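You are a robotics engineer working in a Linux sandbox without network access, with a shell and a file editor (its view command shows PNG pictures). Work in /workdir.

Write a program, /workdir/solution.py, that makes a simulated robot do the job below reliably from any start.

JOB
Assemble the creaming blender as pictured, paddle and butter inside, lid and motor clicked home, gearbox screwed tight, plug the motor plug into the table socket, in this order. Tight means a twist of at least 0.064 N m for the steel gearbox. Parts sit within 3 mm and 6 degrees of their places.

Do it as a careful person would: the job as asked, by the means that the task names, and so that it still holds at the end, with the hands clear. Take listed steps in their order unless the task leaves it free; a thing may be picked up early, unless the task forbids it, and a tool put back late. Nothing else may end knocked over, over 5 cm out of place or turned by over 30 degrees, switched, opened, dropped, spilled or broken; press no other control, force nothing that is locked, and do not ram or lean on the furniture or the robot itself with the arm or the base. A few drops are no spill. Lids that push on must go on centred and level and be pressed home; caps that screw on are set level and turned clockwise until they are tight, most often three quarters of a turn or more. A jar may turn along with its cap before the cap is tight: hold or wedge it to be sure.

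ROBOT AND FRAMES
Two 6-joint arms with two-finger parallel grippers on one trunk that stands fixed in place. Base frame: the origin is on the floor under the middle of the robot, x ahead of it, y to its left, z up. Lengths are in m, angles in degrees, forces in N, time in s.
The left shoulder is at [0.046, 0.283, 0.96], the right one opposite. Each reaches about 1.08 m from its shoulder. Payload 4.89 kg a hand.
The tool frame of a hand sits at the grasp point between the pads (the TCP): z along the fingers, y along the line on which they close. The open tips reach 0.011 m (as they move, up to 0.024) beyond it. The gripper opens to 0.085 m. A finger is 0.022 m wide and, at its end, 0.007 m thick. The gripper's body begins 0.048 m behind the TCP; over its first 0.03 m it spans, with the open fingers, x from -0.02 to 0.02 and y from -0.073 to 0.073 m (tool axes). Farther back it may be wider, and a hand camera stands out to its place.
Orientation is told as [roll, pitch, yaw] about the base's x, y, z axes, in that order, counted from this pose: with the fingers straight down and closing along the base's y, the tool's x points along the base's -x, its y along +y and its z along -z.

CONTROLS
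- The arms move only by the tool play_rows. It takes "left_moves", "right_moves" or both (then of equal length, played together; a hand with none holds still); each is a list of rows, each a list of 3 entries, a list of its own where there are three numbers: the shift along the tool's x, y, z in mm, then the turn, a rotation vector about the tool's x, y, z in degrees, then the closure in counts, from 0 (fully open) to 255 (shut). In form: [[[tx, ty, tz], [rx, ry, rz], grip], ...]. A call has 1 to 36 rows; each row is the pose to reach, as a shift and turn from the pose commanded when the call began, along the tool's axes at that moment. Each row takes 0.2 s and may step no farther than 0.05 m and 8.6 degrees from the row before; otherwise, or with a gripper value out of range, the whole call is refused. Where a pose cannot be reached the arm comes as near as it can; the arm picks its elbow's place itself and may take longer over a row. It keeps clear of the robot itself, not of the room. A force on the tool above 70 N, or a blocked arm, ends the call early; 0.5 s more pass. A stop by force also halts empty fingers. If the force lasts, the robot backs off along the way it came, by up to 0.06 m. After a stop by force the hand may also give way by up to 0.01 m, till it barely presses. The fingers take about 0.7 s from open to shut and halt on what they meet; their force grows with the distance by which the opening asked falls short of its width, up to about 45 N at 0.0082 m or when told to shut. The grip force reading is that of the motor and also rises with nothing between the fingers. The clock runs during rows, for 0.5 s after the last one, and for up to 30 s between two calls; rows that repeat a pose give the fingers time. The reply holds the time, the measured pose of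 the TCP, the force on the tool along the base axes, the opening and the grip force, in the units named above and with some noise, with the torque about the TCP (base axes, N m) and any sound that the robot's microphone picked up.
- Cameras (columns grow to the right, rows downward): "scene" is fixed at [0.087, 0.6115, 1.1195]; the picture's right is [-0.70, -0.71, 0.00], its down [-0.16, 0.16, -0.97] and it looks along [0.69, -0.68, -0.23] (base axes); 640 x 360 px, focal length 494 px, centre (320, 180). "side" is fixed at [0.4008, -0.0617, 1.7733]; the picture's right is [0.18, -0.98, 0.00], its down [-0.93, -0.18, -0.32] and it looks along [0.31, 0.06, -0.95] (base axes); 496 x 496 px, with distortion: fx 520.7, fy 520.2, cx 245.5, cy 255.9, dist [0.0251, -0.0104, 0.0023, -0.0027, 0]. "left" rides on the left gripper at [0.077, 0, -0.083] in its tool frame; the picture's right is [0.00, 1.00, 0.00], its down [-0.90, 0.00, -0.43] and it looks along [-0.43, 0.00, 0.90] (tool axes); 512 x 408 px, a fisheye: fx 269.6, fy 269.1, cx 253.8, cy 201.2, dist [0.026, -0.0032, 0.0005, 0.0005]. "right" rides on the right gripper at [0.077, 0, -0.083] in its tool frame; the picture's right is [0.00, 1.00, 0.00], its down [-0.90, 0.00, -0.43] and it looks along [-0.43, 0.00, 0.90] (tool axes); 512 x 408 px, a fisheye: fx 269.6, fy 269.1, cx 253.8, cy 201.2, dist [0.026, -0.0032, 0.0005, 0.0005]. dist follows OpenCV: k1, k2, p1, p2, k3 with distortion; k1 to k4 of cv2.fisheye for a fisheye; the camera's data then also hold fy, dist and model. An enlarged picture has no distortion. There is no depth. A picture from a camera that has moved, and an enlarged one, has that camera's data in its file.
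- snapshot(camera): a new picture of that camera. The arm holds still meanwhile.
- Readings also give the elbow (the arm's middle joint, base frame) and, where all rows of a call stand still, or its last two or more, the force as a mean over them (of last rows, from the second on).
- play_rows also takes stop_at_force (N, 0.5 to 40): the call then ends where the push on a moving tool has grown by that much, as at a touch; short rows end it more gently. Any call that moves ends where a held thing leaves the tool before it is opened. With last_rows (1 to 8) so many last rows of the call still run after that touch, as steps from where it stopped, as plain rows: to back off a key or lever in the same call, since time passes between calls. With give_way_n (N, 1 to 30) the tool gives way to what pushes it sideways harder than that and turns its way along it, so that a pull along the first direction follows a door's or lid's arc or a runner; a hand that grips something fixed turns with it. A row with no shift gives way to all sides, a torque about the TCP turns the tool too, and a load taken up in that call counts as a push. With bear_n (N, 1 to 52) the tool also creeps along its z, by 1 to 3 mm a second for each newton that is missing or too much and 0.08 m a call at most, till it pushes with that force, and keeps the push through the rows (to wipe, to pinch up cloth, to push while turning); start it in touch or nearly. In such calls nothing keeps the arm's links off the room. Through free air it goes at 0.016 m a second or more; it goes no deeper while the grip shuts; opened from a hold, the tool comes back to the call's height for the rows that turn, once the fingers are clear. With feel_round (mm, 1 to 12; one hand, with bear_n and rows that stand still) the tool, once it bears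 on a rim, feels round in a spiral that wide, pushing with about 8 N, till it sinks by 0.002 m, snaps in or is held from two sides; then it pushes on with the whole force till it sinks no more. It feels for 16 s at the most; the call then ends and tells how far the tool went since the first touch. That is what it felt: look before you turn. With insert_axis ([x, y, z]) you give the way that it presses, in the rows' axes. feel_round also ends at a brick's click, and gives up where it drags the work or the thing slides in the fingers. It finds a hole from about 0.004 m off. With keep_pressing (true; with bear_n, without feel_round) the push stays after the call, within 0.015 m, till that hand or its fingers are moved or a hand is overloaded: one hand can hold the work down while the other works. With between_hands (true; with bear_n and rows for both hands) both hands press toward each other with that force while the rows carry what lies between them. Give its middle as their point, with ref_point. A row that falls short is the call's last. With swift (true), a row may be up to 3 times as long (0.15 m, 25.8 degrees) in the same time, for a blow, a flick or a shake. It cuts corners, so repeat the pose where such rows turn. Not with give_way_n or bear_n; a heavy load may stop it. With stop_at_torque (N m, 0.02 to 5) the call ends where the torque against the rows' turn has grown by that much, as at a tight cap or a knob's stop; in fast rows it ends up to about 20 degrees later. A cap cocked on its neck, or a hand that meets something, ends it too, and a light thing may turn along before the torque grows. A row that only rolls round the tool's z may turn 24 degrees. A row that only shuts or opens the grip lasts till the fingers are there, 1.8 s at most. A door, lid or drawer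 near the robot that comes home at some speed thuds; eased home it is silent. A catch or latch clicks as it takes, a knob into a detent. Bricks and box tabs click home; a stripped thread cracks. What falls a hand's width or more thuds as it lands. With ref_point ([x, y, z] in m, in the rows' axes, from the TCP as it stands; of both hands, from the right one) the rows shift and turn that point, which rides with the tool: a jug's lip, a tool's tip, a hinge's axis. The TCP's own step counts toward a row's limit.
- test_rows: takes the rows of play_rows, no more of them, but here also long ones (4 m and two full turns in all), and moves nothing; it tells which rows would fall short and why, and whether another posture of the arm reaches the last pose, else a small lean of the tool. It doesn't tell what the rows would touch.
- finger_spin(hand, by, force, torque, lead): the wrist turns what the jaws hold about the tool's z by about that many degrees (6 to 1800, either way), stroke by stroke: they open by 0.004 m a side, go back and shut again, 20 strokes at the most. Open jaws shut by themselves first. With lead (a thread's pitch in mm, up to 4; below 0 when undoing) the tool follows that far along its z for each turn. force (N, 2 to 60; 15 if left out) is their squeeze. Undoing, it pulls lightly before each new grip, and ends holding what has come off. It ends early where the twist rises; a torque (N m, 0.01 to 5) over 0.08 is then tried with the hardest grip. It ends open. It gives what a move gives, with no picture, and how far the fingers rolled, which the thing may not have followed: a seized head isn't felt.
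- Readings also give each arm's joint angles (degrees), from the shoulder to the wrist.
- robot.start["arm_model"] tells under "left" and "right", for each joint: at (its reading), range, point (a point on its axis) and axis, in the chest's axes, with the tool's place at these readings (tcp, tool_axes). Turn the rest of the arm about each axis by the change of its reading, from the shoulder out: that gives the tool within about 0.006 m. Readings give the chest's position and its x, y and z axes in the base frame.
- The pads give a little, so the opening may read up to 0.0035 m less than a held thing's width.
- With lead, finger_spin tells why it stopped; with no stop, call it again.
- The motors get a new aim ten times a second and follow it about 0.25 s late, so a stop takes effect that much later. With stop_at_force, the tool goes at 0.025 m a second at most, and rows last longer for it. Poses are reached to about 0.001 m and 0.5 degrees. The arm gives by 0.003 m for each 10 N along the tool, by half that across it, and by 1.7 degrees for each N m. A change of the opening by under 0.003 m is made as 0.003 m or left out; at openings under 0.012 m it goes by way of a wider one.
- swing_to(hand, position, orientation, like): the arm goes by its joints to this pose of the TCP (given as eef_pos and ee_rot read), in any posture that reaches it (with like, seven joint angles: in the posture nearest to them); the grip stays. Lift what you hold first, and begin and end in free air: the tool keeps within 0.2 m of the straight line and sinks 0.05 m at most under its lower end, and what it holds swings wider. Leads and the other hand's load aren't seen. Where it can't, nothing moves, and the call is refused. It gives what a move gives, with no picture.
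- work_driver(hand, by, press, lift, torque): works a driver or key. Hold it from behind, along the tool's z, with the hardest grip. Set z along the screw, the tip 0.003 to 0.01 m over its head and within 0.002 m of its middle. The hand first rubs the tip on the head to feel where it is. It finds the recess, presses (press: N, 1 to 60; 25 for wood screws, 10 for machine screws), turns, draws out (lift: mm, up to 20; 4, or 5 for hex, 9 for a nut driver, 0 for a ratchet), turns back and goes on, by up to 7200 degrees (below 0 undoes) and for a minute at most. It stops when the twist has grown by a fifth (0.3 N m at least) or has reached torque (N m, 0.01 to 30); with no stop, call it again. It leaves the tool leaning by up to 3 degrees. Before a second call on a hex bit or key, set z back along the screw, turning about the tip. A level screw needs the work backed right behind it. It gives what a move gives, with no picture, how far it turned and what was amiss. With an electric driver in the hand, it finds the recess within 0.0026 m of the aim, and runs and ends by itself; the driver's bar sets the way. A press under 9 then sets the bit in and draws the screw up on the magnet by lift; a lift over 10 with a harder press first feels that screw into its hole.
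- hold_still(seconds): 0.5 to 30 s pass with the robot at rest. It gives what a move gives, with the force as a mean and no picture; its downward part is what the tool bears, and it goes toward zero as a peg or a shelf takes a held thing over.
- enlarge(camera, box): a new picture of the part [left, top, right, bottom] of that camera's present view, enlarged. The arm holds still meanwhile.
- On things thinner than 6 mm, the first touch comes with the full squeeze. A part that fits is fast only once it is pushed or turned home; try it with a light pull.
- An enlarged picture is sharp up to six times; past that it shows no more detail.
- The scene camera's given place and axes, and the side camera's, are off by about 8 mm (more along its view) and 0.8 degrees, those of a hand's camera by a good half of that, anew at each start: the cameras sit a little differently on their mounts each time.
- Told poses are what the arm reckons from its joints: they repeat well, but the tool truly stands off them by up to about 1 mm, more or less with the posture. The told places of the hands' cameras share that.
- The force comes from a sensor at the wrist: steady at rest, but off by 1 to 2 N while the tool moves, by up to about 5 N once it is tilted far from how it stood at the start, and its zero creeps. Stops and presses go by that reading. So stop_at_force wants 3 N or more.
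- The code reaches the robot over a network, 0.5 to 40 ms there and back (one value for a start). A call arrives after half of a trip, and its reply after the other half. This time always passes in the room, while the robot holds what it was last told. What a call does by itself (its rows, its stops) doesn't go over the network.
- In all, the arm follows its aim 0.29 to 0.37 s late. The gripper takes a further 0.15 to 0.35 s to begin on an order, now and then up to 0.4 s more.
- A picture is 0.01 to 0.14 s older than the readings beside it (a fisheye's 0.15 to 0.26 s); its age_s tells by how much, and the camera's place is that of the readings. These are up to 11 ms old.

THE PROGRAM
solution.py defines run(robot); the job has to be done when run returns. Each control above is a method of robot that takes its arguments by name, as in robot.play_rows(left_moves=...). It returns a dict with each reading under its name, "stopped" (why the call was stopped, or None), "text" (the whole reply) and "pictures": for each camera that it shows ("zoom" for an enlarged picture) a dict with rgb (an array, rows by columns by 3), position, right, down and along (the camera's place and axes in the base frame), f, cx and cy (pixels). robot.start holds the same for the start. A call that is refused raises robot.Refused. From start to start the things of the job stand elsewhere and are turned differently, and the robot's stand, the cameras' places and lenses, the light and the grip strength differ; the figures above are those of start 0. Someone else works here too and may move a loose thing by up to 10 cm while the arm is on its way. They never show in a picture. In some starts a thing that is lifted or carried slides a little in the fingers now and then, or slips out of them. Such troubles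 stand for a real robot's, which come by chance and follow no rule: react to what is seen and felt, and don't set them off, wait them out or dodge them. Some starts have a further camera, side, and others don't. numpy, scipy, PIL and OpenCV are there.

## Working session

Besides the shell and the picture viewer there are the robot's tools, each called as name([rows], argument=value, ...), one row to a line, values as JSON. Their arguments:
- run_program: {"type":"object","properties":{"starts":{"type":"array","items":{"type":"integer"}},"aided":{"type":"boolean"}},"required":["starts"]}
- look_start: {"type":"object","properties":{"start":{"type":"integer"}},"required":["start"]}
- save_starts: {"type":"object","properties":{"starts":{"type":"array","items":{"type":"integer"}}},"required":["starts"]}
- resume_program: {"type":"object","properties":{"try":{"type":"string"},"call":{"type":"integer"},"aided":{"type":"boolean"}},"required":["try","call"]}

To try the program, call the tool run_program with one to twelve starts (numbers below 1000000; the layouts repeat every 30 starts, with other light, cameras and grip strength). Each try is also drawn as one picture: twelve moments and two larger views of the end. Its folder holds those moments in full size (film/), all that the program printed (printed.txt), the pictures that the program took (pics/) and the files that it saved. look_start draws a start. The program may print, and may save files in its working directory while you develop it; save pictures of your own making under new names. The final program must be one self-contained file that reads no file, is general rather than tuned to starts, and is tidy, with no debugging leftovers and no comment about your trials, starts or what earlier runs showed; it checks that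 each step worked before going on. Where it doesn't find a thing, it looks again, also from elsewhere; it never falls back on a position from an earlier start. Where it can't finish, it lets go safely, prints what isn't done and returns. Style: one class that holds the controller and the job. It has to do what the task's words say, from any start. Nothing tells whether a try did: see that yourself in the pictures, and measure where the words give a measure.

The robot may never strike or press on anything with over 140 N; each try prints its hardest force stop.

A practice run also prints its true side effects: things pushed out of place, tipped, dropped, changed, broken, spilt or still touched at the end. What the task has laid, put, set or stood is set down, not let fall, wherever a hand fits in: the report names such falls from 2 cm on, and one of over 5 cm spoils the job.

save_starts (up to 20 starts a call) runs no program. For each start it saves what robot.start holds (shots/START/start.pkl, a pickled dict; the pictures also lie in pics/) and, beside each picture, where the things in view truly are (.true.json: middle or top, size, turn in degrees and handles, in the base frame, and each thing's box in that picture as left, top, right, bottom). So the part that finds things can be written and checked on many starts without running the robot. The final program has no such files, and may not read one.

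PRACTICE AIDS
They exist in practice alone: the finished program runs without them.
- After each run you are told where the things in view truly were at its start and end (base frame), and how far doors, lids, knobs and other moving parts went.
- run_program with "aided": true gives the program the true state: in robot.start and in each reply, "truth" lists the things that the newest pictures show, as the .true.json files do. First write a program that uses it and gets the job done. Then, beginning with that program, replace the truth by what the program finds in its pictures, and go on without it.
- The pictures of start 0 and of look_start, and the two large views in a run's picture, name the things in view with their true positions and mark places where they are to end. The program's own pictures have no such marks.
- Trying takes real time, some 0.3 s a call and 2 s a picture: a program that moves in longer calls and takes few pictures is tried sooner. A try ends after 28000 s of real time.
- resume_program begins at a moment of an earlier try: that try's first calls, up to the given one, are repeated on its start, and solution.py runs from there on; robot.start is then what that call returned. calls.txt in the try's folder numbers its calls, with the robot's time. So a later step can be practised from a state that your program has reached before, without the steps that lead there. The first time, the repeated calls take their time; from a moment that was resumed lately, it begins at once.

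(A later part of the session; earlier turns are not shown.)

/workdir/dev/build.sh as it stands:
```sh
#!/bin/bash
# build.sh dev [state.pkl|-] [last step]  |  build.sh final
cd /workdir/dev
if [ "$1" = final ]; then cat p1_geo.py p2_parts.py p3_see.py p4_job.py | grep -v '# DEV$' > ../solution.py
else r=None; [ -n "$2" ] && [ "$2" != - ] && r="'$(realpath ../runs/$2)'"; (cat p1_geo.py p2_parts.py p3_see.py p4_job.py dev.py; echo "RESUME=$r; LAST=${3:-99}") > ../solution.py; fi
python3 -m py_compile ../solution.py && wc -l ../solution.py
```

resume_program(try="061_start3016", call=40, aided=true)

```text
start 3016: the program ran to its end; ended at 179 s after 51 calls; force stops 0; side effects: none; picture: runs/063_start3016/film.png
truly, at the start (base frame, m): round creaming tub middle [0.81, 0.02, 0.782], turned -90.0 degrees; creaming paddle middle [0.846, 0.209, 0.786], turned -93.0 degrees; butter cube middle [0.67, 0.256, 0.757], turned -66.0 degrees; butter cube middle [0.688, 0.205, 0.757], turned -75.0 degrees; creaming tub lid middle [0.957, 0.194, 0.757], turned -13.0 degrees; steel gearbox middle [0.681, 0.014, 0.763], turned -78.0 degrees; blender motor middle [0.744, -0.133, 0.765], turned -75.0 degrees; motor plug middle [0.749, -0.251, 0.749], turned -111.0 degrees; table socket middle [0.846, -0.245, 0.784], turned -90.0 degrees; butter plate middle [0.679, 0.231, 0.744], turned -71.0 degrees; brownie middle [0.73, 0.38, 0.752], turned -96.0 degrees
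truly, at the end (base frame, m): round creaming tub middle [0.808, 0.02, 0.782], turned -90.0 degrees; creaming paddle middle [0.809, 0.02, 0.792], turned -110.0 degrees; butter cube middle [0.835, 0.01, 0.759], turned -20.0 degrees; butter cube middle [0.784, 0.028, 0.759], turned 70.0 degrees; creaming tub lid middle [0.957, 0.194, 0.757], turned -13.0 degrees; steel gearbox middle [0.681, 0.014, 0.763], turned -78.0 degrees; blender motor middle [0.744, -0.133, 0.765], turned -75.0 degrees; motor plug middle [0.749, -0.251, 0.749], turned -111.0 degrees; table socket middle [0.846, -0.245, 0.784], turned -90.0 degrees; motor holder middle [0.91, -0.13, 0.75], turned -90.0 degrees; butter plate middle [0.679, 0.231, 0.744], turned -71.0 degrees; motor cord middle [0.831, -0.249, 0.752]; creaming blender leaflet middle [1.159, 0.04, 0.873], turned -90.0 degrees; brownie middle [0.73, 0.38, 0.752], turned -96.0 degrees; pink cake box right front ear middle [0.661, 0.551, 0.741], turned to -0.0 degrees (shut 90.0, open 0.0); pink cake box right inner wall middle [0.733, 0.474, 0.741], turned to 0.0 degrees (shut 90.0, open 0.0)
truly, parts that move: pink cake box right inner wall turns from 90 (shut) to 0 (open) degrees: 0 at the start, 0 to 0 on the way, 0 at the end; pink cake box right wall top turns from 90 (shut) to 0 (open) degrees: -0 at the start, -0 to -0 on the way, -0 at the end; pink cake box right outer wall turns from 90 (shut) to 0 (open) degrees: -0 at the start, -0 to -0 on the way, -0 at the end; pink cake box right front ear turns from 90 (shut) to 0 (open) degrees: -0 at the start, -0 to -0 on the way, -0 at the end; pink cake box right back ear turns from 90 (shut) to 0 (open) degrees: 0 at the start, 0 to 0 on the way, 0 at the end
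```

```bash
cd /workdir; cut -c1-150 $(ls -d runs/* | tail -1)/log.txt | grep -v 'reply\|held\|measure paddle'
```

```text
#40 87s grip butter 1 1.69 ('left', array([  2.,  34., 102., 137.,  89., -64.]), 1)
#42 90s measure butter 1 q 0.79 moved [-0.4 -1.   1.4] [ 0.   0.  -0.2] ERR [-0.8  0.  -0.2] tilt 0.0/0
#44 94s   pose [0.6669 0.2614 0.7857] [0.0, -0.1, 0.9] 0.0376 0.0
#45 96s   pose [0.6669 0.2614 0.7857] [-0.1, 0.0, 1.2] 0.0283 0.0
#46 98s   pose [0.6669 0.2614 0.7858] [0.0, 0.1, 1.2] 0.026 0.9
#46 98s grasp butter 1 0.026 0.9
#47 100s lifted [-0.3, 0.4, -0.1] [-0.06, -0.04, -0.01] [-0.01  0.    1.  ]
#55 112s   pose [0.831  0.0126 0.8096] [-0.2, 0.3, 0.7] 0.026 0.5
#56 115s   pose [0.8311 0.0126 0.7913] [-1.1, 0.5, 0.9] 0.0256 0.3
#56 115s touch butter 1 4.7
#57 117s   pose [0.8309 0.0128 0.7915] [-1.8, 1.2, 0.9] 0.0271 0.0
#57 117s !!! BLOCKED opening 0.031 0.0271
#58 120s   pose [0.8309 0.0128 0.7913] [-0.6, 0.2, 1.6] 0.0268 0.1
#59 121s   pose [0.8305 0.0128 0.7965] [-0.3, 0.0, 0.2] 0.0268 0.0
#60 122s   pose [0.8305 0.0128 0.7965] [-0.3, -0.1, 0.3] 0.0307 0.2
#63 126s measure butter 1 q 0.67 moved [ 0.5 -0.4  0.6] [0.  0.  0.2] ERR [-0.3  0.6 -0.9] tilt 0.0/0
#65 126s {'tub': [0.81, 0.02, 0.782], 'paddle': [0.811, 0.02, 0.792]}
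#65 126s grip butter 2 1.93 ('right', array([ 36.,  66.,  39., 106.,  90.,  22.]), 1)
#68 136s measure butter 2 q 0.80 moved [ 1.  -1.2  1.9] [-0.   0.   0.2] ERR [ 0.5 -0.2  0. ] tilt 0.0/0
#70 140s   pose [0.6829 0.2031 0.7864] [-0.3, -0.1, 0.3] 0.0384 0.0
#71 142s   pose [0.6829 0.2032 0.7865] [0.2, -0.1, 0.5] 0.0283 0.0
#72 144s   pose [0.6829 0.2032 0.7865] [0.2, -0.1, 0.2] 0.0256 0.8
#72 144s grasp butter 2 0.0256 0.8
#73 146s lifted [-0.4, -0.5, 0.1] [0.07, -0.04, 0.01] [-0.    0.01  1.  ]
#81 161s   pose [0.7908 0.0254 0.8096] [-0.2, -0.1, 0.5] 0.0256 0.3
#82 164s   pose [0.7907 0.0256 0.7892] [0.6, 0.4, 1.1] 0.0256 0.5
#82 164s touch butter 2 2.0
#83 170s   pose [0.7906 0.0256 0.7894] [0.7, -0.3, 0.7] 0.026 0.1
#83 170s !!! BLOCKED opening 0.031 0.026
#84 172s   pose [0.7906 0.0256 0.7894] [0.9, 0.0, 1.0] 0.026 0.1
#85 174s   pose [0.7907 0.0259 0.7946] [-0.2, -0.2, -0.1] 0.0256 0.5
#86 175s   pose [0.7907 0.0259 0.7946] [-0.2, -0.1, -0.3] 0.0304 0.1
#89 179s measure butter 2 q 0.67 moved [-0.6 -0.6  0.7] [ 0.  -0.  -0.3] ERR [ 0.7 -0.9 -0.3] tilt 0.0/0
#91 179s {'tub': [0.808, 0.02, 0.782], 'paddle': [0.809, 0.02, 0.792]}
```

```bash
cd /workdir; dev/build.sh final; awk 'length>120' solution.py | wc -l; grep -n 'DEV\|self.log\|truth\|open(' solution.py | head; cp solution.py dev/final_d.py
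cat > dev/ok.py <<'E'
# ok.py: paste-free check is not possible (truth only in tool output); helper lists printed.txt per run
import sys,glob
for d in sorted(glob.glob('/workdir/runs/%s_*'%sys.argv[1])): print(d.split('/')[-1],open(d+'/printed.txt').read().strip().replace('\n',' | ')[:400])
E
```

```text
1654 ../solution.py
0
```

run_program(starts=[2022,2023,2024,2025,2026,2027,2028,2029,2030,2031,2032,2033], aided=false)

```text
start 2022: the program ran to its end; ended at 429 s after 215 calls; force stops 0; side effects: none; picture: runs/064_start2022/film.png
truly, at the start (base frame, m): round creaming tub middle [0.719, -0.042, 0.782], turned 139.0 degrees; creaming paddle middle [0.776, 0.203, 0.786], turned -83.0 degrees; butter cube middle [0.654, 0.231, 0.757], turned -90.0 degrees; butter cube middle [0.65, 0.177, 0.757], turned -99.0 degrees; creaming tub lid middle [0.905, 0.21, 0.757], turned -163.0 degrees; steel gearbox middle [0.924, 0.05, 0.763], turned 19.0 degrees; blender motor middle [0.897, -0.098, 0.838], turned -82.0 degrees; motor plug middle [0.693, -0.176, 0.749], turned -82.0 degrees; table socket middle [0.846, -0.245, 0.784], turned -90.0 degrees; butter plate middle [0.652, 0.204, 0.744], turned -95.0 degrees; brownie middle [0.73, 0.38, 0.752], turned -96.0 degrees; motor cord middle [0.833, -0.23, 0.785]; pink cake box right inner wall middle [0.733, 0.474, 0.741], turned to 0.0 degrees (shut 90.0, open 0.0); pink cake box right wall top middle [0.733, 0.505, 0.741], turned to -0.0 degrees (shut 90.0, open 0.0); pink cake box right front ear middle [0.661, 0.551, 0.741], turned to -0.0 degrees (shut 90.0, open 0.0); pink cake box right outer wall middle [0.733, 0.537, 0.741], turned to -0.0 degrees (shut 90.0, open 0.0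)
truly, at the end (base frame, m): round creaming tub middle [0.718, -0.041, 0.782], turned 137.0 degrees; creaming paddle middle [0.718, -0.041, 0.792], turned -102.0 degrees; butter cube middle [0.745, -0.046, 0.759], turned -11.0 degrees; butter cube middle [0.691, -0.036, 0.759], turned 78.0 degrees; creaming tub lid middle [0.718, -0.041, 0.832], turned 171.0 degrees; steel gearbox middle [0.718, -0.041, 0.852], turned -178.0 degrees; blender motor middle [0.718, -0.041, 0.954], turned -51.0 degrees; motor plug middle [0.827, -0.245, 0.784], turned -90.0 degrees; table socket middle [0.846, -0.245, 0.784], turned -90.0 degrees; pink cake box right front ear middle [0.661, 0.551, 0.741], turned to -0.0 degrees (shut 90.0, open 0.0); brownie middle [0.73, 0.38, 0.752], turned -96.0 degrees; pink cake box right inner wall middle [0.733, 0.474, 0.741], turned to 0.0 degrees (shut 90.0, open 0.0); pink cake box right wall top middle [0.733, 0.505, 0.741], turned to -0.0 degrees (shut 90.0, open 0.0); butter plate middle [0.652, 0.204, 0.744], turned -95.0 degrees; pink cake box right outer wall middle [0.733, 0.537, 0.741], turned to -0.0 degrees (shut 90.0, open 0.0)
truly, parts that move: pink cake box right inner wall turns from 90 (shut) to 0 (open) degrees: 0 at the start, 0 to 0 on the way, 0 at the end; pink cake box right wall top turns from 90 (shut) to 0 (open) degrees: -0 at the start, -0 to -0 on the way, -0 at the end; pink cake box right front ear turns from 90 (shut) to 0 (open) degrees: -0 at the start, -0 to -0 on the way, -0 at the end; pink cake box right outer wall turns from 90 (shut) to 0 (open) degrees: -0 at the start, -0 to -0 on the way, -0 at the end; pink cake box right back ear turns from 90 (shut) to 0 (open) degrees: 0 at the start, 0 to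 0 on the way, 0 at the end; pink cake box right lid wing turns from 90 (shut) to 0 (open) degrees: 0 at the start, 0 to 0 on the way, 0 at the end
Could not click the motor in: the motor slipped out of the fingers.
The blender is assembled and plugged in.

start 2023: the program ran to its end; ended at 389 s after 200 calls; force stops 0; side effects: none; picture: runs/064_start2023/film.png
truly, at the start (base frame, m): round creaming tub middle [0.897, 0.017, 0.782], turned 7.0 degrees; creaming paddle middle [0.656, -0.008, 0.786], turned 28.0 degrees; butter cube middle [0.674, 0.158, 0.757], turned -107.0 degrees; butter cube middle [0.654, 0.108, 0.757], turned -116.0 degrees; creaming tub lid middle [0.834, 0.227, 0.757], turned 46.0 degrees; steel gearbox middle [0.73, -0.099, 0.763], turned -159.0 degrees; blender motor middle [0.85, -0.132, 0.838], turned -98.0 degrees; motor plug middle [0.632, -0.152, 0.749], turned -98.0 degrees; table socket middle [0.846, -0.245, 0.784], turned -90.0 degrees; motor cord middle [0.8, -0.217, 0.785]; butter plate middle [0.664, 0.133, 0.744], turned -112.0 degrees; motor holder middle [0.85, -0.132, 0.75], turned -98.0 degrees
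truly, at the end (base frame, m): round creaming tub middle [0.862, 0.043, 0.782], turned -6.0 degrees; creaming paddle middle [0.862, 0.043, 0.792], turned -15.0 degrees; butter cube middle [0.855, 0.016, 0.759], turned -105.0 degrees; butter cube middle [0.869, 0.068, 0.759], turned -14.0 degrees; creaming tub lid middle [0.862, 0.043, 0.832], turned 31.0 degrees; steel gearbox middle [0.862, 0.043, 0.852], turned 41.0 degrees; blender motor middle [0.862, 0.043, 0.954], turned -87.0 degrees; motor plug middle [0.827, -0.245, 0.784], turned -90.0 degrees; table socket middle [0.846, -0.245, 0.784], turned -90.0 degrees; pink cake box right front ear middle [0.661, 0.551, 0.741], turned to -0.0 degrees (shut 90.0, open 0.0); brownie middle [0.73, 0.38, 0.752], turned -96.0 degrees; pink cake box right inner wall middle [0.733, 0.474, 0.741], turned to 0.0 degrees (shut 90.0, open 0.0); pink cake box right wall top middle [0.733, 0.505, 0.741], turned to -0.0 degrees (shut 90.0, open 0.0); pink cake box right outer wall middle [0.733, 0.537, 0.741], turned to -0.0 degrees (shut 90.0, open 0.0)
truly, parts that move: pink cake box right inner wall turns from 90 (shut) to 0 (open) degrees: 0 at the start, 0 to 0 on the way, 0 at the end; pink cake box right wall top turns from 90 (shut) to 0 (open) degrees: -0 at the start, -0 to -0 on the way, -0 at the end; pink cake box right outer wall turns from 90 (shut) to 0 (open) degrees: -0 at the start, -0 to -0 on the way, -0 at the end; pink cake box right front ear turns from 90 (shut) to 0 (open) degrees: -0 at the start, -0 to -0 on the way, -0 at the end; pink cake box right back ear turns from 90 (shut) to 0 (open) degrees: 0 at the start, 0 to 0 on the way, 0 at the end; pink cake box right lid wing turns from 90 (shut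) to 0 (open) degrees: 0 at the start, 0 to 0 on the way, 0 at the end
The blender is assembled and plugged in.

start 2024: the program ran to its end; ended at 410 s after 199 calls; force stops 0; side effects: none; picture: runs/064_start2024/film.png
truly, at the start (base frame, m): round creaming tub middle [0.747, 0.019, 0.782], turned -6.0 degrees; creaming paddle middle [0.766, 0.184, 0.786], turned -57.0 degrees; butter cube middle [0.65, 0.251, 0.757], turned -93.0 degrees; butter cube middle [0.643, 0.197, 0.757], turned -102.0 degrees; creaming tub lid middle [0.938, 0.185, 0.757], turned 106.0 degrees; steel gearbox middle [0.624, -0.074, 0.763], turned 94.0 degrees; blender motor middle [0.93, 0.004, 0.765], turned 85.0 degrees; motor plug middle [0.688, -0.18, 0.749], turned -88.0 degrees; table socket middle [0.846, -0.245, 0.784], turned -90.0 degrees; butter plate middle [0.646, 0.224, 0.744], turned -98.0 degrees; brownie middle [0.73, 0.38, 0.752], turned -96.0 degrees; motor cord middle [0.811, -0.18, 0.755]; pink cake box right inner wall middle [0.733, 0.474, 0.741], turned to 0.0 degrees (shut 90.0, open 0.0); pink cake box right wall top middle [0.733, 0.505, 0.741], turned to -0.0 degrees (shut 90.0, open 0.0); pink cake box right front ear middle [0.661, 0.551, 0.741], turned to -0.0 degrees (shut 90.0, open 0.0); pink cake box right outer wall middle [0.733, 0.537, 0.741], turned to -0.0 degrees (shut 90.0, open 0.0)
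truly, at the end (base frame, m): round creaming tub middle [0.748, 0.019, 0.782], turned -8.0 degrees; creaming paddle middle [0.749, 0.019, 0.792], turned -72.0 degrees; butter cube middle [0.723, 0.01, 0.759], turned -161.0 degrees; butter cube middle [0.774, 0.028, 0.759], turned -73.0 degrees; creaming tub lid middle [0.748, 0.019, 0.832], turned 83.0 degrees; steel gearbox middle [0.748, 0.019, 0.852], turned -79.0 degrees; blender motor middle [0.749, 0.019, 0.954], turned -138.0 degrees; motor plug middle [0.827, -0.245, 0.784], turned -90.0 degrees; table socket middle [0.846, -0.245, 0.784], turned -90.0 degrees; pink cake box right front ear middle [0.661, 0.551, 0.741], turned to -0.0 degrees (shut 90.0, open 0.0); brownie middle [0.73, 0.38, 0.752], turned -96.0 degrees; butter plate middle [0.646, 0.224, 0.744], turned -98.0 degrees; pink cake box right inner wall middle [0.733, 0.474, 0.741], turned to 0.0 degrees (shut 90.0, open 0.0); pink cake box right wall top middle [0.733, 0.505, 0.741], turned to -0.0 degrees (shut 90.0, open 0.0); pink cake box right outer wall middle [0.733, 0.537, 0.741], turned to -0.0 degrees (shut 90.0, open 0.0)
truly, parts that move: pink cake box right inner wall turns from 90 (shut) to 0 (open) degrees: 0 at the start, 0 to 0 on the way, 0 at the end; pink cake box right wall top turns from 90 (shut) to 0 (open) degrees: -0 at the start, -0 to -0 on the way, -0 at the end; pink cake box right front ear turns from 90 (shut) to 0 (open) degrees: -0 at the start, -0 to -0 on the way, -0 at the end; pink cake box right outer wall turns from 90 (shut) to 0 (open) degrees: -0 at the start, -0 to -0 on the way, -0 at the end; pink cake box right back ear turns from 90 (shut) to 0 (open) degrees: 0 at the start, 0 to 0 on the way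, 0 at the end; pink cake box right lid wing turns from 90 (shut) to 0 (open) degrees: 0 at the start, 0 to 0 on the way, 0 at the end
The blender is assembled and plugged in.

start 2025: the program ran to its end; ended at 357 s after 187 calls; force stops 0; side effects: none; picture: runs/064_start2025/film.png
truly, at the start (base frame, m): round creaming tub middle [0.705, 0.042, 0.782], turned -87.0 degrees; creaming paddle middle [0.687, 0.309, 0.786], turned -173.0 degrees; butter cube middle [0.685, 0.216, 0.757], turned -82.0 degrees; butter cube middle [0.688, 0.162, 0.757], turned -91.0 degrees; creaming tub lid middle [0.902, 0.192, 0.757], turned -76.0 degrees; steel gearbox middle [0.731, -0.11, 0.763], turned -57.0 degrees; blender motor middle [0.988, -0.017, 0.765], turned 164.0 degrees; motor plug middle [0.697, -0.18, 0.749], turned -90.0 degrees; table socket middle [0.846, -0.245, 0.784], turned -90.0 degrees; motor cord middle [0.842, -0.229, 0.752]; butter plate middle [0.687, 0.189, 0.744], turned -87.0 degrees; motor holder middle [0.91, -0.13, 0.75], turned -90.0 degrees
truly, at the end (base frame, m): round creaming tub middle [0.705, 0.042, 0.782], turned -89.0 degrees; creaming paddle middle [0.706, 0.042, 0.792], turned 158.0 degrees; butter cube middle [0.695, 0.016, 0.759], turned -113.0 degrees; butter cube middle [0.715, 0.066, 0.759], turned 67.0 degrees; creaming tub lid middle [0.705, 0.042, 0.832], turned -89.0 degrees; steel gearbox middle [0.705, 0.042, 0.852], turned 109.0 degrees; blender motor middle [0.705, 0.042, 0.954], turned -139.0 degrees; motor plug middle [0.827, -0.245, 0.784], turned -90.0 degrees; table socket middle [0.846, -0.245, 0.784], turned -90.0 degrees; pink cake box right front ear middle [0.661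, 0.551, 0.741], turned to -0.0 degrees (shut 90.0, open 0.0); brownie middle [0.73, 0.38, 0.752], turned -96.0 degrees; pink cake box right inner wall middle [0.733, 0.474, 0.741], turned to 0.0 degrees (shut 90.0, open 0.0); pink cake box right wall top middle [0.733, 0.505, 0.741], turned to -0.0 degrees (shut 90.0, open 0.0); pink cake box right outer wall middle [0.733, 0.537, 0.741], turned to -0.0 degrees (shut 90.0, open 0.0)
truly, parts that move: pink cake box right inner wall turns from 90 (shut) to 0 (open) degrees: 0 at the start, 0 to 0 on the way, 0 at the end; pink cake box right wall top turns from 90 (shut) to 0 (open) degrees: -0 at the start, -0 to -0 on the way, -0 at the end; pink cake box right outer wall turns from 90 (shut) to 0 (open) degrees: -0 at the start, -0 to -0 on the way, -0 at the end; pink cake box right front ear turns from 90 (shut) to 0 (open) degrees: -0 at the start, -0 to -0 on the way, -0 at the end; pink cake box right back ear turns from 90 (shut) to 0 (open) degrees: 0 at the start, 0 to 0 on the way, 0 at the end; pink cake box right lid wing turns from 90 (shut) to 0 (open) degrees: 0 at the start, 0 to 0 on the way, 0 at the end
The blender is assembled and plugged in.

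start 2026: the program ran to its end; ended at 351 s after 176 calls; force stops 0; side effects: none; picture: runs/064_start2026/film.png
truly, at the start (base frame, m): round creaming tub middle [0.81, 0.02, 0.782], turned -90.0 degrees; creaming paddle middle [0.846, 0.209, 0.786], turned -93.0 degrees; butter cube middle [0.67, 0.256, 0.757], turned -66.0 degrees; butter cube middle [0.688, 0.205, 0.757], turned -75.0 degrees; creaming tub lid middle [0.957, 0.194, 0.757], turned -13.0 degrees; steel gearbox middle [0.681, 0.014, 0.763], turned -78.0 degrees; blender motor middle [0.744, -0.133, 0.765], turned -75.0 degrees; motor plug middle [0.749, -0.251, 0.749], turned -111.0 degrees; table socket middle [0.846, -0.245, 0.784], turned -90.0 degrees; butter plate middle [0.679, 0.231, 0.744], turned -71.0 degrees; brownie middle [0.73, 0.38, 0.752], turned -96.0 degrees; pink cake box right inner wall middle [0.733, 0.474, 0.741], turned to 0.0 degrees (shut 90.0, open 0.0)
truly, at the end (base frame, m): round creaming tub middle [0.81, 0.019, 0.782], turned -92.0 degrees; creaming paddle middle [0.81, 0.018, 0.792], turned -113.0 degrees; butter cube middle [0.836, 0.008, 0.759], turned -22.0 degrees; butter cube middle [0.784, 0.028, 0.759], turned -23.0 degrees; creaming tub lid middle [0.81, 0.019, 0.832], turned -27.0 degrees; steel gearbox middle [0.81, 0.019, 0.852], turned 98.0 degrees; blender motor middle [0.81, 0.019, 0.954], turned -149.0 degrees; motor plug middle [0.827, -0.245, 0.784], turned -90.0 degrees; table socket middle [0.846, -0.245, 0.784], turned -90.0 degrees; pink cake box right front ear middle [0.661, 0.551, 0.741], turned to -0.0 degrees (shut 90.0, open 0.0); brownie middle [0.73, 0.38, 0.752], turned -96.0 degrees; pink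 cake box right inner wall middle [0.733, 0.474, 0.741], turned to 0.0 degrees (shut 90.0, open 0.0); pink cake box right wall top middle [0.733, 0.505, 0.741], turned to -0.0 degrees (shut 90.0, open 0.0); butter plate middle [0.679, 0.231, 0.744], turned -71.0 degrees; pink cake box right outer wall middle [0.733, 0.537, 0.741], turned to -0.0 degrees (shut 90.0, open 0.0)
truly, parts that move: pink cake box right inner wall turns from 90 (shut) to 0 (open) degrees: 0 at the start, 0 to 0 on the way, 0 at the end; pink cake box right wall top turns from 90 (shut) to 0 (open) degrees: -0 at the start, -0 to -0 on the way, -0 at the end; pink cake box right outer wall turns from 90 (shut) to 0 (open) degrees: -0 at the start, -0 to -0 on the way, -0 at the end; pink cake box right front ear turns from 90 (shut) to 0 (open) degrees: -0 at the start, -0 to -0 on the way, -0 at the end; pink cake box right back ear turns from 90 (shut) to 0 (open) degrees: 0 at the start, 0 to 0 on the way, 0 at the end; pink cake box right lid wing turns from 90 (shut) to 0 (open) degrees: 0 at the start, 0 to 0 on the way, 0 at the end
The blender is assembled and plugged in.

start 2027: the program ran to its end; ended at 567 s after 253 calls; force stops 0; side effects: none; picture: runs/064_start2027/film.png
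truly, at the start (base frame, m): round creaming tub middle [0.902, 0.022, 0.782], turned -8.0 degrees; creaming paddle middle [0.651, -0.105, 0.786], turned -144.0 degrees; butter cube middle [0.664, 0.245, 0.757], turned -71.0 degrees; butter cube middle [0.678, 0.193, 0.757], turned -80.0 degrees; creaming tub lid middle [0.825, 0.232, 0.757], turned -19.0 degrees; steel gearbox middle [0.756, -0.065, 0.763], turned -172.0 degrees; blender motor middle [0.762, 0.034, 0.765], turned -35.0 degrees; motor plug middle [0.697, -0.18, 0.749], turned -90.0 degrees; table socket middle [0.846, -0.245, 0.784], turned -90.0 degrees; motor cord middle [0.803, -0.165, 0.766]; motor holder middle [0.91, -0.13, 0.75], turned -90.0 degrees; butter plate middle [0.671, 0.219, 0.744], turned -76.0 degrees
truly, at the end (base frame, m): round creaming tub middle [0.683, 0.088, 0.782], turned 12.0 degrees; creaming paddle middle [0.683, 0.088, 0.792], turned -131.0 degrees; butter cube middle [0.703, 0.071, 0.759], turned -41.0 degrees; butter cube middle [0.663, 0.106, 0.759], turned 138.0 degrees; creaming tub lid middle [0.683, 0.088, 0.832], turned -31.0 degrees; steel gearbox middle [0.683, 0.088, 0.852], turned -21.0 degrees; blender motor middle [0.683, 0.088, 0.954], turned -179.0 degrees; motor plug middle [0.827, -0.245, 0.784], turned -90.0 degrees; table socket middle [0.846, -0.245, 0.784], turned -90.0 degrees; pink cake box right front ear middle [0.661, 0.551, 0.741], turned to -0.0 degrees (shut 90.0, open 0.0); brownie middle [0.73, 0.38, 0.752], turned -96.0 degrees; pink cake box right inner wall middle [0.733, 0.474, 0.741], turned to 0.0 degrees (shut 90.0, open 0.0); pink cake box right wall top middle [0.733, 0.505, 0.741], turned to -0.0 degrees (shut 90.0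, open 0.0); butter plate middle [0.671, 0.219, 0.744], turned -76.0 degrees; pink cake box right outer wall middle [0.733, 0.537, 0.741], turned to -0.0 degrees (shut 90.0, open 0.0)
truly, parts that move: pink cake box right inner wall turns from 90 (shut) to 0 (open) degrees: 0 at the start, 0 to 0 on the way, 0 at the end; pink cake box right wall top turns from 90 (shut) to 0 (open) degrees: -0 at the start, -0 to -0 on the way, -0 at the end; pink cake box right outer wall turns from 90 (shut) to 0 (open) degrees: -0 at the start, -0 to -0 on the way, -0 at the end; pink cake box right front ear turns from 90 (shut) to 0 (open) degrees: -0 at the start, -0 to -0 on the way, -0 at the end; pink cake box right back ear turns from 90 (shut) to 0 (open) degrees: 0 at the start, 0 to 0 on the way, 0 at the end; pink cake box right lid wing turns from 90 (shut) to 0 (open) degrees: 0 at the start, 0 to 0 on the way, 0 at the end
Could not click the lid on: the fingers did not close well on the lid.
Could not set the gearbox on: the gearbox slipped out of the fingers.
The blender is assembled and plugged in.

start 2028: the program ran to its end; ended at 390 s after 186 calls; force stops 0; side effects: none; picture: runs/064_start2028/film.png
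truly, at the start (base frame, m): round creaming tub middle [0.868, 0.073, 0.782], turned -176.0 degrees; creaming paddle middle [0.773, 0.274, 0.786], turned 90.0 degrees; butter cube middle [0.65, 0.188, 0.757], turned -57.0 degrees; butter cube middle [0.676, 0.141, 0.757], turned -66.0 degrees; creaming tub lid middle [0.918, 0.276, 0.757], turned 125.0 degrees; steel gearbox middle [0.995, -0.018, 0.763], turned -65.0 degrees; blender motor middle [0.672, -0.035, 0.766], turned -124.0 degrees; motor plug middle [0.71, -0.266, 0.749], turned -88.0 degrees; table socket middle [0.846, -0.245, 0.784], turned -90.0 degrees; butter plate middle [0.663, 0.165, 0.744], turned -62.0 degrees
truly, at the end (base frame, m): round creaming tub middle [0.868, 0.069, 0.782], turned 180.0 degrees; creaming paddle middle [0.868, 0.069, 0.792], turned 116.0 degrees; butter cube middle [0.844, 0.056, 0.759], turned -153.0 degrees; butter cube middle [0.892, 0.08, 0.759], turned -152.0 degrees; creaming tub lid middle [0.868, 0.069, 0.832], turned 164.0 degrees; steel gearbox middle [0.868, 0.069, 0.852], turned 121.0 degrees; blender motor middle [0.868, 0.069, 0.954], turned -122.0 degrees; motor plug middle [0.827, -0.245, 0.784], turned -90.0 degrees; table socket middle [0.846, -0.245, 0.784], turned -90.0 degrees; pink cake box right front ear middle [0.661, 0.551, 0.741], turned to -0.0 degrees (shut 90.0, open 0.0); brownie middle [0.73, 0.38, 0.752], turned -96.0 degrees; pink cake box right inner wall middle [0.733, 0.474, 0.741], turned to 0.0 degrees (shut 90.0, open 0.0); pink cake box right wall top middle [0.733, 0.505, 0.741], turned to -0.0 degrees (shut 90.0, open 0.0); pink cake box right outer wall middle [0.733, 0.537, 0.741], turned to -0.0 degrees (shut 90.0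, open 0.0)
truly, parts that move: pink cake box right inner wall turns from 90 (shut) to 0 (open) degrees: 0 at the start, 0 to 0 on the way, 0 at the end; pink cake box right wall top turns from 90 (shut) to 0 (open) degrees: -0 at the start, -0 to -0 on the way, -0 at the end; pink cake box right outer wall turns from 90 (shut) to 0 (open) degrees: -0 at the start, -0 to -0 on the way, -0 at the end; pink cake box right front ear turns from 90 (shut) to 0 (open) degrees: -0 at the start, -0 to -0 on the way, -0 at the end; pink cake box right back ear turns from 90 (shut) to 0 (open) degrees: 0 at the start, 0 to 0 on the way, 0 at the end; pink cake box right lid wing turns from 90 (shut) to 0 (open) degrees: 0 at the start, 0 to 0 on the way, 0 at the end
The blender is assembled and plugged in.

start 2029: the program ran to its end; ended at 334 s after 173 calls; force stops 0; side effects: none; picture: runs/064_start2029/film.png
truly, at the start (base frame, m): round creaming tub middle [0.776, 0.02, 0.782], turned 88.0 degrees; creaming paddle middle [0.902, 0.329, 0.786], turned -178.0 degrees; butter cube middle [0.644, 0.244, 0.757], turned -73.0 degrees; butter cube middle [0.655, 0.191, 0.757], turned -82.0 degrees; creaming tub lid middle [0.945, 0.185, 0.757], turned -90.0 degrees; steel gearbox middle [0.655, -0.005, 0.763], turned -135.0 degrees; blender motor middle [0.8, 0.151, 0.766], turned -140.0 degrees; motor plug middle [0.697, -0.18, 0.749], turned -90.0 degrees; table socket middle [0.846, -0.245, 0.784], turned -90.0 degrees; butter plate middle [0.65, 0.218, 0.744], turned -78.0 degrees; brownie middle [0.73, 0.38, 0.752], turned -96.0 degrees
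truly, at the end (base frame, m): round creaming tub middle [0.773, 0.02, 0.782], turned 80.0 degrees; creaming paddle middle [0.773, 0.019, 0.792], turned 152.0 degrees; butter cube middle [0.761, -0.006, 0.759], turned -118.0 degrees; butter cube middle [0.786, 0.044, 0.759], turned -29.0 degrees; creaming tub lid middle [0.773, 0.02, 0.832], turned -109.0 degrees; steel gearbox middle [0.773, 0.02, 0.852], turned 26.0 degrees; blender motor middle [0.773, 0.02, 0.954], turned 177.0 degrees; motor plug middle [0.827, -0.245, 0.784], turned -90.0 degrees; table socket middle [0.846, -0.245, 0.784], turned -90.0 degrees; pink cake box right front ear middle [0.661, 0.551, 0.741], turned to -0.0 degrees (shut 90.0, open 0.0); brownie middle [0.73, 0.38, 0.752], turned -96.0 degrees; pink cake box right inner wall middle [0.733, 0.474, 0.741], turned to 0.0 degrees (shut 90.0, open 0.0); butter plate middle [0.65, 0.218, 0.744], turned -78.0 degrees; pink cake box right wall top middle [0.733, 0.505, 0.741], turned to -0.0 degrees (shut 90.0, open 0.0); pink cake box right outer wall middle [0.733, 0.537, 0.741], turned to -0.0 degrees (shut 90.0, open 0.0)
truly, parts that move: pink cake box right inner wall turns from 90 (shut) to 0 (open) degrees: 0 at the start, 0 to 0 on the way, 0 at the end; pink cake box right wall top turns from 90 (shut) to 0 (open) degrees: -0 at the start, -0 to -0 on the way, -0 at the end; pink cake box right outer wall turns from 90 (shut) to 0 (open) degrees: -0 at the start, -0 to -0 on the way, -0 at the end; pink cake box right front ear turns from 90 (shut) to 0 (open) degrees: -0 at the start, -0 to -0 on the way, -0 at the end; pink cake box right lid wing turns from 90 (shut) to 0 (open) degrees: 0 at the start, 0 to 0 on the way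, 0 at the end; pink cake box right back ear turns from 90 (shut) to 0 (open) degrees: 0 at the start, 0 to 0 on the way, 0 at the end
The blender is assembled and plugged in.

start 2030: the program ran to its end; ended at 433 s after 207 calls; force stops 0; side effects: none; picture: runs/064_start2030/film.png
truly, at the start (base frame, m): round creaming tub middle [0.81, 0.096, 0.782], turned 91.0 degrees; creaming paddle middle [0.957, 0.103, 0.786], turned 144.0 degrees; butter cube middle [0.661, 0.333, 0.757], turned -79.0 degrees; butter cube middle [0.667, 0.28, 0.757], turned -88.0 degrees; creaming tub lid middle [0.883, 0.402, 0.757], turned 179.0 degrees; steel gearbox middle [1.004, -0.024, 0.763], turned 174.0 degrees; blender motor middle [0.821, 0.235, 0.766], turned -136.0 degrees; motor plug middle [0.697, -0.08, 0.749], turned -90.0 degrees; table socket middle [0.846, -0.145, 0.784], turned -90.0 degrees; butter plate middle [0.664, 0.306, 0.744], turned -84.0 degrees; brownie middle [0.73, 0.48, 0.752], turned -96.0 degrees; motor cord middle [0.803, -0.008, 0.779]; pink cake box right inner wall middle [0.733, 0.574, 0.741], turned to 0.0 degrees (shut 90.0, open 0.0); pink cake box right wall top middle [0.733, 0.605, 0.741], turned to -0.0 degrees (shut 90.0, open 0.0); pink cake box right front ear middle [0.661, 0.651, 0.741], turned to -0.0 degrees (shut 90.0, open 0.0); pink cake box right outer wall middle [0.733, 0.637, 0.741], turned to -0.0 degrees (shut 90.0, open 0.0)
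truly, at the end (base frame, m): round creaming tub middle [0.809, 0.096, 0.782], turned 89.0 degrees; creaming paddle middle [0.809, 0.096, 0.792], turned 138.0 degrees; butter cube middle [0.792, 0.076, 0.759], turned 138.0 degrees; butter cube middle [0.828, 0.116, 0.759], turned -132.0 degrees; creaming tub lid middle [0.809, 0.096, 0.832], turned 156.0 degrees; steel gearbox middle [0.809, 0.096, 0.852], turned 2.0 degrees; blender motor middle [0.809, 0.096, 0.954], turned -160.0 degrees; motor plug middle [0.827, -0.145, 0.784], turned -90.0 degrees; table socket middle [0.846, -0.145, 0.784], turned -90.0 degrees; butter plate middle [0.664, 0.306, 0.744], turned -84.0 degrees; brownie middle [0.73, 0.48, 0.752], turned -96.0 degrees
truly, parts that move: pink cake box right inner wall turns from 90 (shut) to 0 (open) degrees: 0 at the start, 0 to 0 on the way, 0 at the end; pink cake box right wall top turns from 90 (shut) to 0 (open) degrees: -0 at the start, -0 to -0 on the way, -0 at the end; pink cake box right front ear turns from 90 (shut) to 0 (open) degrees: -0 at the start, -0 to -0 on the way, -0 at the end; pink cake box right outer wall turns from 90 (shut) to 0 (open) degrees: -0 at the start, -0 to -0 on the way, -0 at the end; pink cake box right back ear turns from 90 (shut) to 0 (open) degrees: 0 at the start, 0 to 0 on the way, 0 at the end; pink cake box right lid wing turns from 90 (shut) to 0 (open) degrees: 0 at the start, 0 to 0 on the way, 0 at the end
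The blender is assembled and plugged in.

start 2031: the program ran to its end; ended at 453 s after 229 calls; force stops 0; side effects: none; picture: runs/064_start2031/film.png
truly, at the start (base frame, m): round creaming tub middle [0.932, 0.03, 0.782], turned 14.0 degrees; creaming paddle middle [0.65, 0.054, 0.786], turned -22.0 degrees; butter cube middle [0.66, 0.239, 0.757], turned -99.0 degrees; butter cube middle [0.646, 0.186, 0.757], turned -108.0 degrees; creaming tub lid middle [0.903, 0.194, 0.757], turned -95.0 degrees; steel gearbox middle [0.752, 0.067, 0.763], turned 159.0 degrees; blender motor middle [0.768, -0.117, 0.765], turned -163.0 degrees; motor plug middle [0.757, -0.244, 0.749], turned -90.0 degrees; table socket middle [0.846, -0.245, 0.784], turned -90.0 degrees; butter plate middle [0.653, 0.213, 0.744], turned -104.0 degrees; brownie middle [0.73, 0.38, 0.752], turned -96.0 degrees; motor cord middle [0.805, -0.276, 0.751]
truly, at the end (base frame, m): round creaming tub middle [0.667, -0.169, 0.782], turned -9.0 degrees; creaming paddle middle [0.667, -0.169, 0.792], turned -43.0 degrees; butter cube middle [0.649, -0.19, 0.759], turned -134.0 degrees; butter cube middle [0.687, -0.148, 0.759], turned -44.0 degrees; creaming tub lid middle [0.667, -0.169, 0.832], turned -129.0 degrees; steel gearbox middle [0.667, -0.169, 0.852], turned -34.0 degrees; blender motor middle [0.667, -0.169, 0.954], turned -163.0 degrees; motor plug middle [0.827, -0.245, 0.784], turned -90.0 degrees; table socket middle [0.846, -0.245, 0.784], turned -90.0 degrees; motor cord middle [0.738, -0.211, 0.851]; pink cake box right front ear middle [0.661, 0.551, 0.741], turned to -0.0 degrees (shut 90.0, open 0.0); brownie middle [0.73, 0.38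, 0.752], turned -96.0 degrees; pink cake box right inner wall middle [0.733, 0.474, 0.741], turned to 0.0 degrees (shut 90.0, open 0.0); butter plate middle [0.653, 0.213, 0.744], turned -104.0 degrees; pink cake box right wall top middle [0.733, 0.505, 0.741], turned to -0.0 degrees (shut 90.0, open 0.0); pink cake box right outer wall middle [0.733, 0.537, 0.741], turned to -0.0 degrees (shut 90.0, open 0.0)
truly, parts that move: pink cake box right inner wall turns from 90 (shut) to 0 (open) degrees: 0 at the start, 0 to 0 on the way, 0 at the end; pink cake box right wall top turns from 90 (shut) to 0 (open) degrees: -0 at the start, -0 to -0 on the way, -0 at the end; pink cake box right outer wall turns from 90 (shut) to 0 (open) degrees: -0 at the start, -0 to -0 on the way, -0 at the end; pink cake box right front ear turns from 90 (shut) to 0 (open) degrees: -0 at the start, -0 to -0 on the way, -0 at the end; pink cake box right back ear turns from 90 (shut) to 0 (open) degrees: 0 at the start, 0 to 0 on the way, 0 at the end; pink cake box right lid wing turns from 90 (shut) to 0 (open) degrees: 0 at the start, 0 to 0 on the way, 0 at the end
The blender is assembled and plugged in.

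start 2032: the program ran to its end; ended at 371 s after 188 calls; force stops 0; side effects: none; picture: runs/064_start2032/film.png
truly, at the start (base frame, m): round creaming tub middle [0.816, 0.028, 0.782], turned -87.0 degrees; creaming paddle middle [0.806, 0.231, 0.786], turned -53.0 degrees; butter cube middle [0.674, 0.262, 0.757], turned -82.0 degrees; butter cube middle [0.677, 0.208, 0.757], turned -91.0 degrees; creaming tub lid middle [0.949, 0.223, 0.757], turned -73.0 degrees; steel gearbox middle [0.671, 0.031, 0.763], turned -107.0 degrees; blender motor middle [1.003, -0.017, 0.766], turned 169.0 degrees; motor plug middle [0.711, -0.188, 0.749], turned -86.0 degrees; table socket middle [0.846, -0.245, 0.784], turned -90.0 degrees; butter plate middle [0.675, 0.235, 0.744], turned -87.0 degrees; brownie middle [0.73, 0.38, 0.752], turned -96.0 degrees; pink cake box right inner wall middle [0.733, 0.474, 0.741], turned to 0.0 degrees (shut 90.0, open 0.0); pink cake box right wall top middle [0.733, 0.505, 0.741], turned to -0.0 degrees (shut 90.0, open 0.0); pink cake box right front ear middle [0.661, 0.551, 0.741], turned to -0.0 degrees (shut 90.0, open 0.0); pink cake box right outer wall middle [0.733, 0.537, 0.741], turned to -0.0 degrees (shut 90.0, open 0.0)
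truly, at the end (base frame, m): round creaming tub middle [0.817, 0.028, 0.782], turned -88.0 degrees; creaming paddle middle [0.818, 0.028, 0.792], turned -70.0 degrees; butter cube middle [0.844, 0.038, 0.759], turned 20.0 degrees; butter cube middle [0.792, 0.019, 0.759], turned 110.0 degrees; creaming tub lid middle [0.817, 0.028, 0.832], turned -94.0 degrees; steel gearbox middle [0.817, 0.028, 0.852], turned 71.0 degrees; blender motor middle [0.817, 0.028, 0.954], turned -141.0 degrees; motor plug middle [0.827, -0.245, 0.784], turned -90.0 degrees; table socket middle [0.846, -0.245, 0.784], turned -90.0 degrees; pink cake box right front ear middle [0.661, 0.551, 0.741], turned to -0.0 degrees (shut 90.0, open 0.0); brownie middle [0.73, 0.38, 0.752], turned -96.0 degrees; pink cake box right inner wall middle [0.733, 0.474, 0.741], turned to 0.0 degrees (shut 90.0, open 0.0); butter plate middle [0.675, 0.235, 0.744], turned -87.0 degrees; pink cake box right wall top middle [0.733, 0.505, 0.741], turned to -0.0 degrees (shut 90.0, open 0.0); pink cake box right outer wall middle [0.733, 0.537, 0.741], turned to -0.0 degrees (shut 90.0, open 0.0)
truly, parts that move: pink cake box right inner wall turns from 90 (shut) to 0 (open) degrees: 0 at the start, 0 to 0 on the way, 0 at the end; pink cake box right wall top turns from 90 (shut) to 0 (open) degrees: -0 at the start, -0 to -0 on the way, -0 at the end; pink cake box right front ear turns from 90 (shut) to 0 (open) degrees: -0 at the start, -0 to -0 on the way, -0 at the end; pink cake box right outer wall turns from 90 (shut) to 0 (open) degrees: -0 at the start, -0 to -0 on the way, -0 at the end; pink cake box right back ear turns from 90 (shut) to 0 (open) degrees: 0 at the start, 0 to 0 on the way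, 0 at the end; pink cake box right lid wing turns from 90 (shut) to 0 (open) degrees: 0 at the start, 0 to 0 on the way, 0 at the end
The blender is assembled and plugged in.

start 2033: the program ran to its end; ended at 380 s after 186 calls; force stops 0; side effects: none; picture: runs/064_start2033/film.png
truly, at the start (base frame, m): round creaming tub middle [0.696, 0.023, 0.782], turned 111.0 degrees; creaming paddle middle [0.883, 0.303, 0.786], turned 53.0 degrees; butter cube middle [0.669, 0.255, 0.757], turned -95.0 degrees; butter cube middle [0.66, 0.202, 0.757], turned -104.0 degrees; creaming tub lid middle [0.901, 0.15, 0.757], turned -169.0 degrees; steel gearbox middle [0.768, -0.135, 0.763], turned -96.0 degrees; blender motor middle [0.935, 0.016, 0.767], turned 39.0 degrees; motor plug middle [0.695, -0.158, 0.749], turned -93.0 degrees; table socket middle [0.846, -0.245, 0.784], turned -90.0 degrees; butter plate middle [0.665, 0.228, 0.744], turned -100.0 degrees; brownie middle [0.73, 0.38, 0.752], turned -96.0 degrees
truly, at the end (base frame, m): round creaming tub middle [0.695, 0.023, 0.782], turned 110.0 degrees; creaming paddle middle [0.696, 0.023, 0.792], turned 29.0 degrees; butter cube middle [0.71, -0.002, 0.759], turned -61.0 degrees; butter cube middle [0.683, 0.048, 0.759], turned 29.0 degrees; creaming tub lid middle [0.695, 0.023, 0.832], turned 159.0 degrees; steel gearbox middle [0.695, 0.023, 0.852], turned 91.0 degrees; blender motor middle [0.695, 0.023, 0.954], turned -71.0 degrees; motor plug middle [0.827, -0.245, 0.784], turned -90.0 degrees; table socket middle [0.846, -0.245, 0.784], turned -90.0 degrees; pink cake box right front ear middle [0.661, 0.551, 0.741], turned to -0.0 degrees (shut 90.0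, open 0.0); brownie middle [0.73, 0.38, 0.752], turned -96.0 degrees; pink cake box right inner wall middle [0.733, 0.474, 0.741], turned to 0.0 degrees (shut 90.0, open 0.0); butter plate middle [0.665, 0.228, 0.744], turned -100.0 degrees; pink cake box right wall top middle [0.733, 0.505, 0.741], turned to -0.0 degrees (shut 90.0, open 0.0); pink cake box right outer wall middle [0.733, 0.537, 0.741], turned to -0.0 degrees (shut 90.0, open 0.0)
truly, parts that move: pink cake box right inner wall turns from 90 (shut) to 0 (open) degrees: 0 at the start, 0 to 0 on the way, 0 at the end; pink cake box right wall top turns from 90 (shut) to 0 (open) degrees: -0 at the start, -0 to -0 on the way, -0 at the end; pink cake box right outer wall turns from 90 (shut) to 0 (open) degrees: -0 at the start, -0 to -0 on the way, -0 at the end; pink cake box right front ear turns from 90 (shut) to 0 (open) degrees: -0 at the start, -0 to -0 on the way, -0 at the end; pink cake box right lid wing turns from 90 (shut) to 0 (open) degrees: 0 at the start, 0 to 0 on the way, 0 at the end; pink cake box right back ear turns from 90 (shut) to 0 (open) degrees: 0 at the start, 0 to 0 on the way, 0 at the end
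The blender is assembled and plugged in.
```

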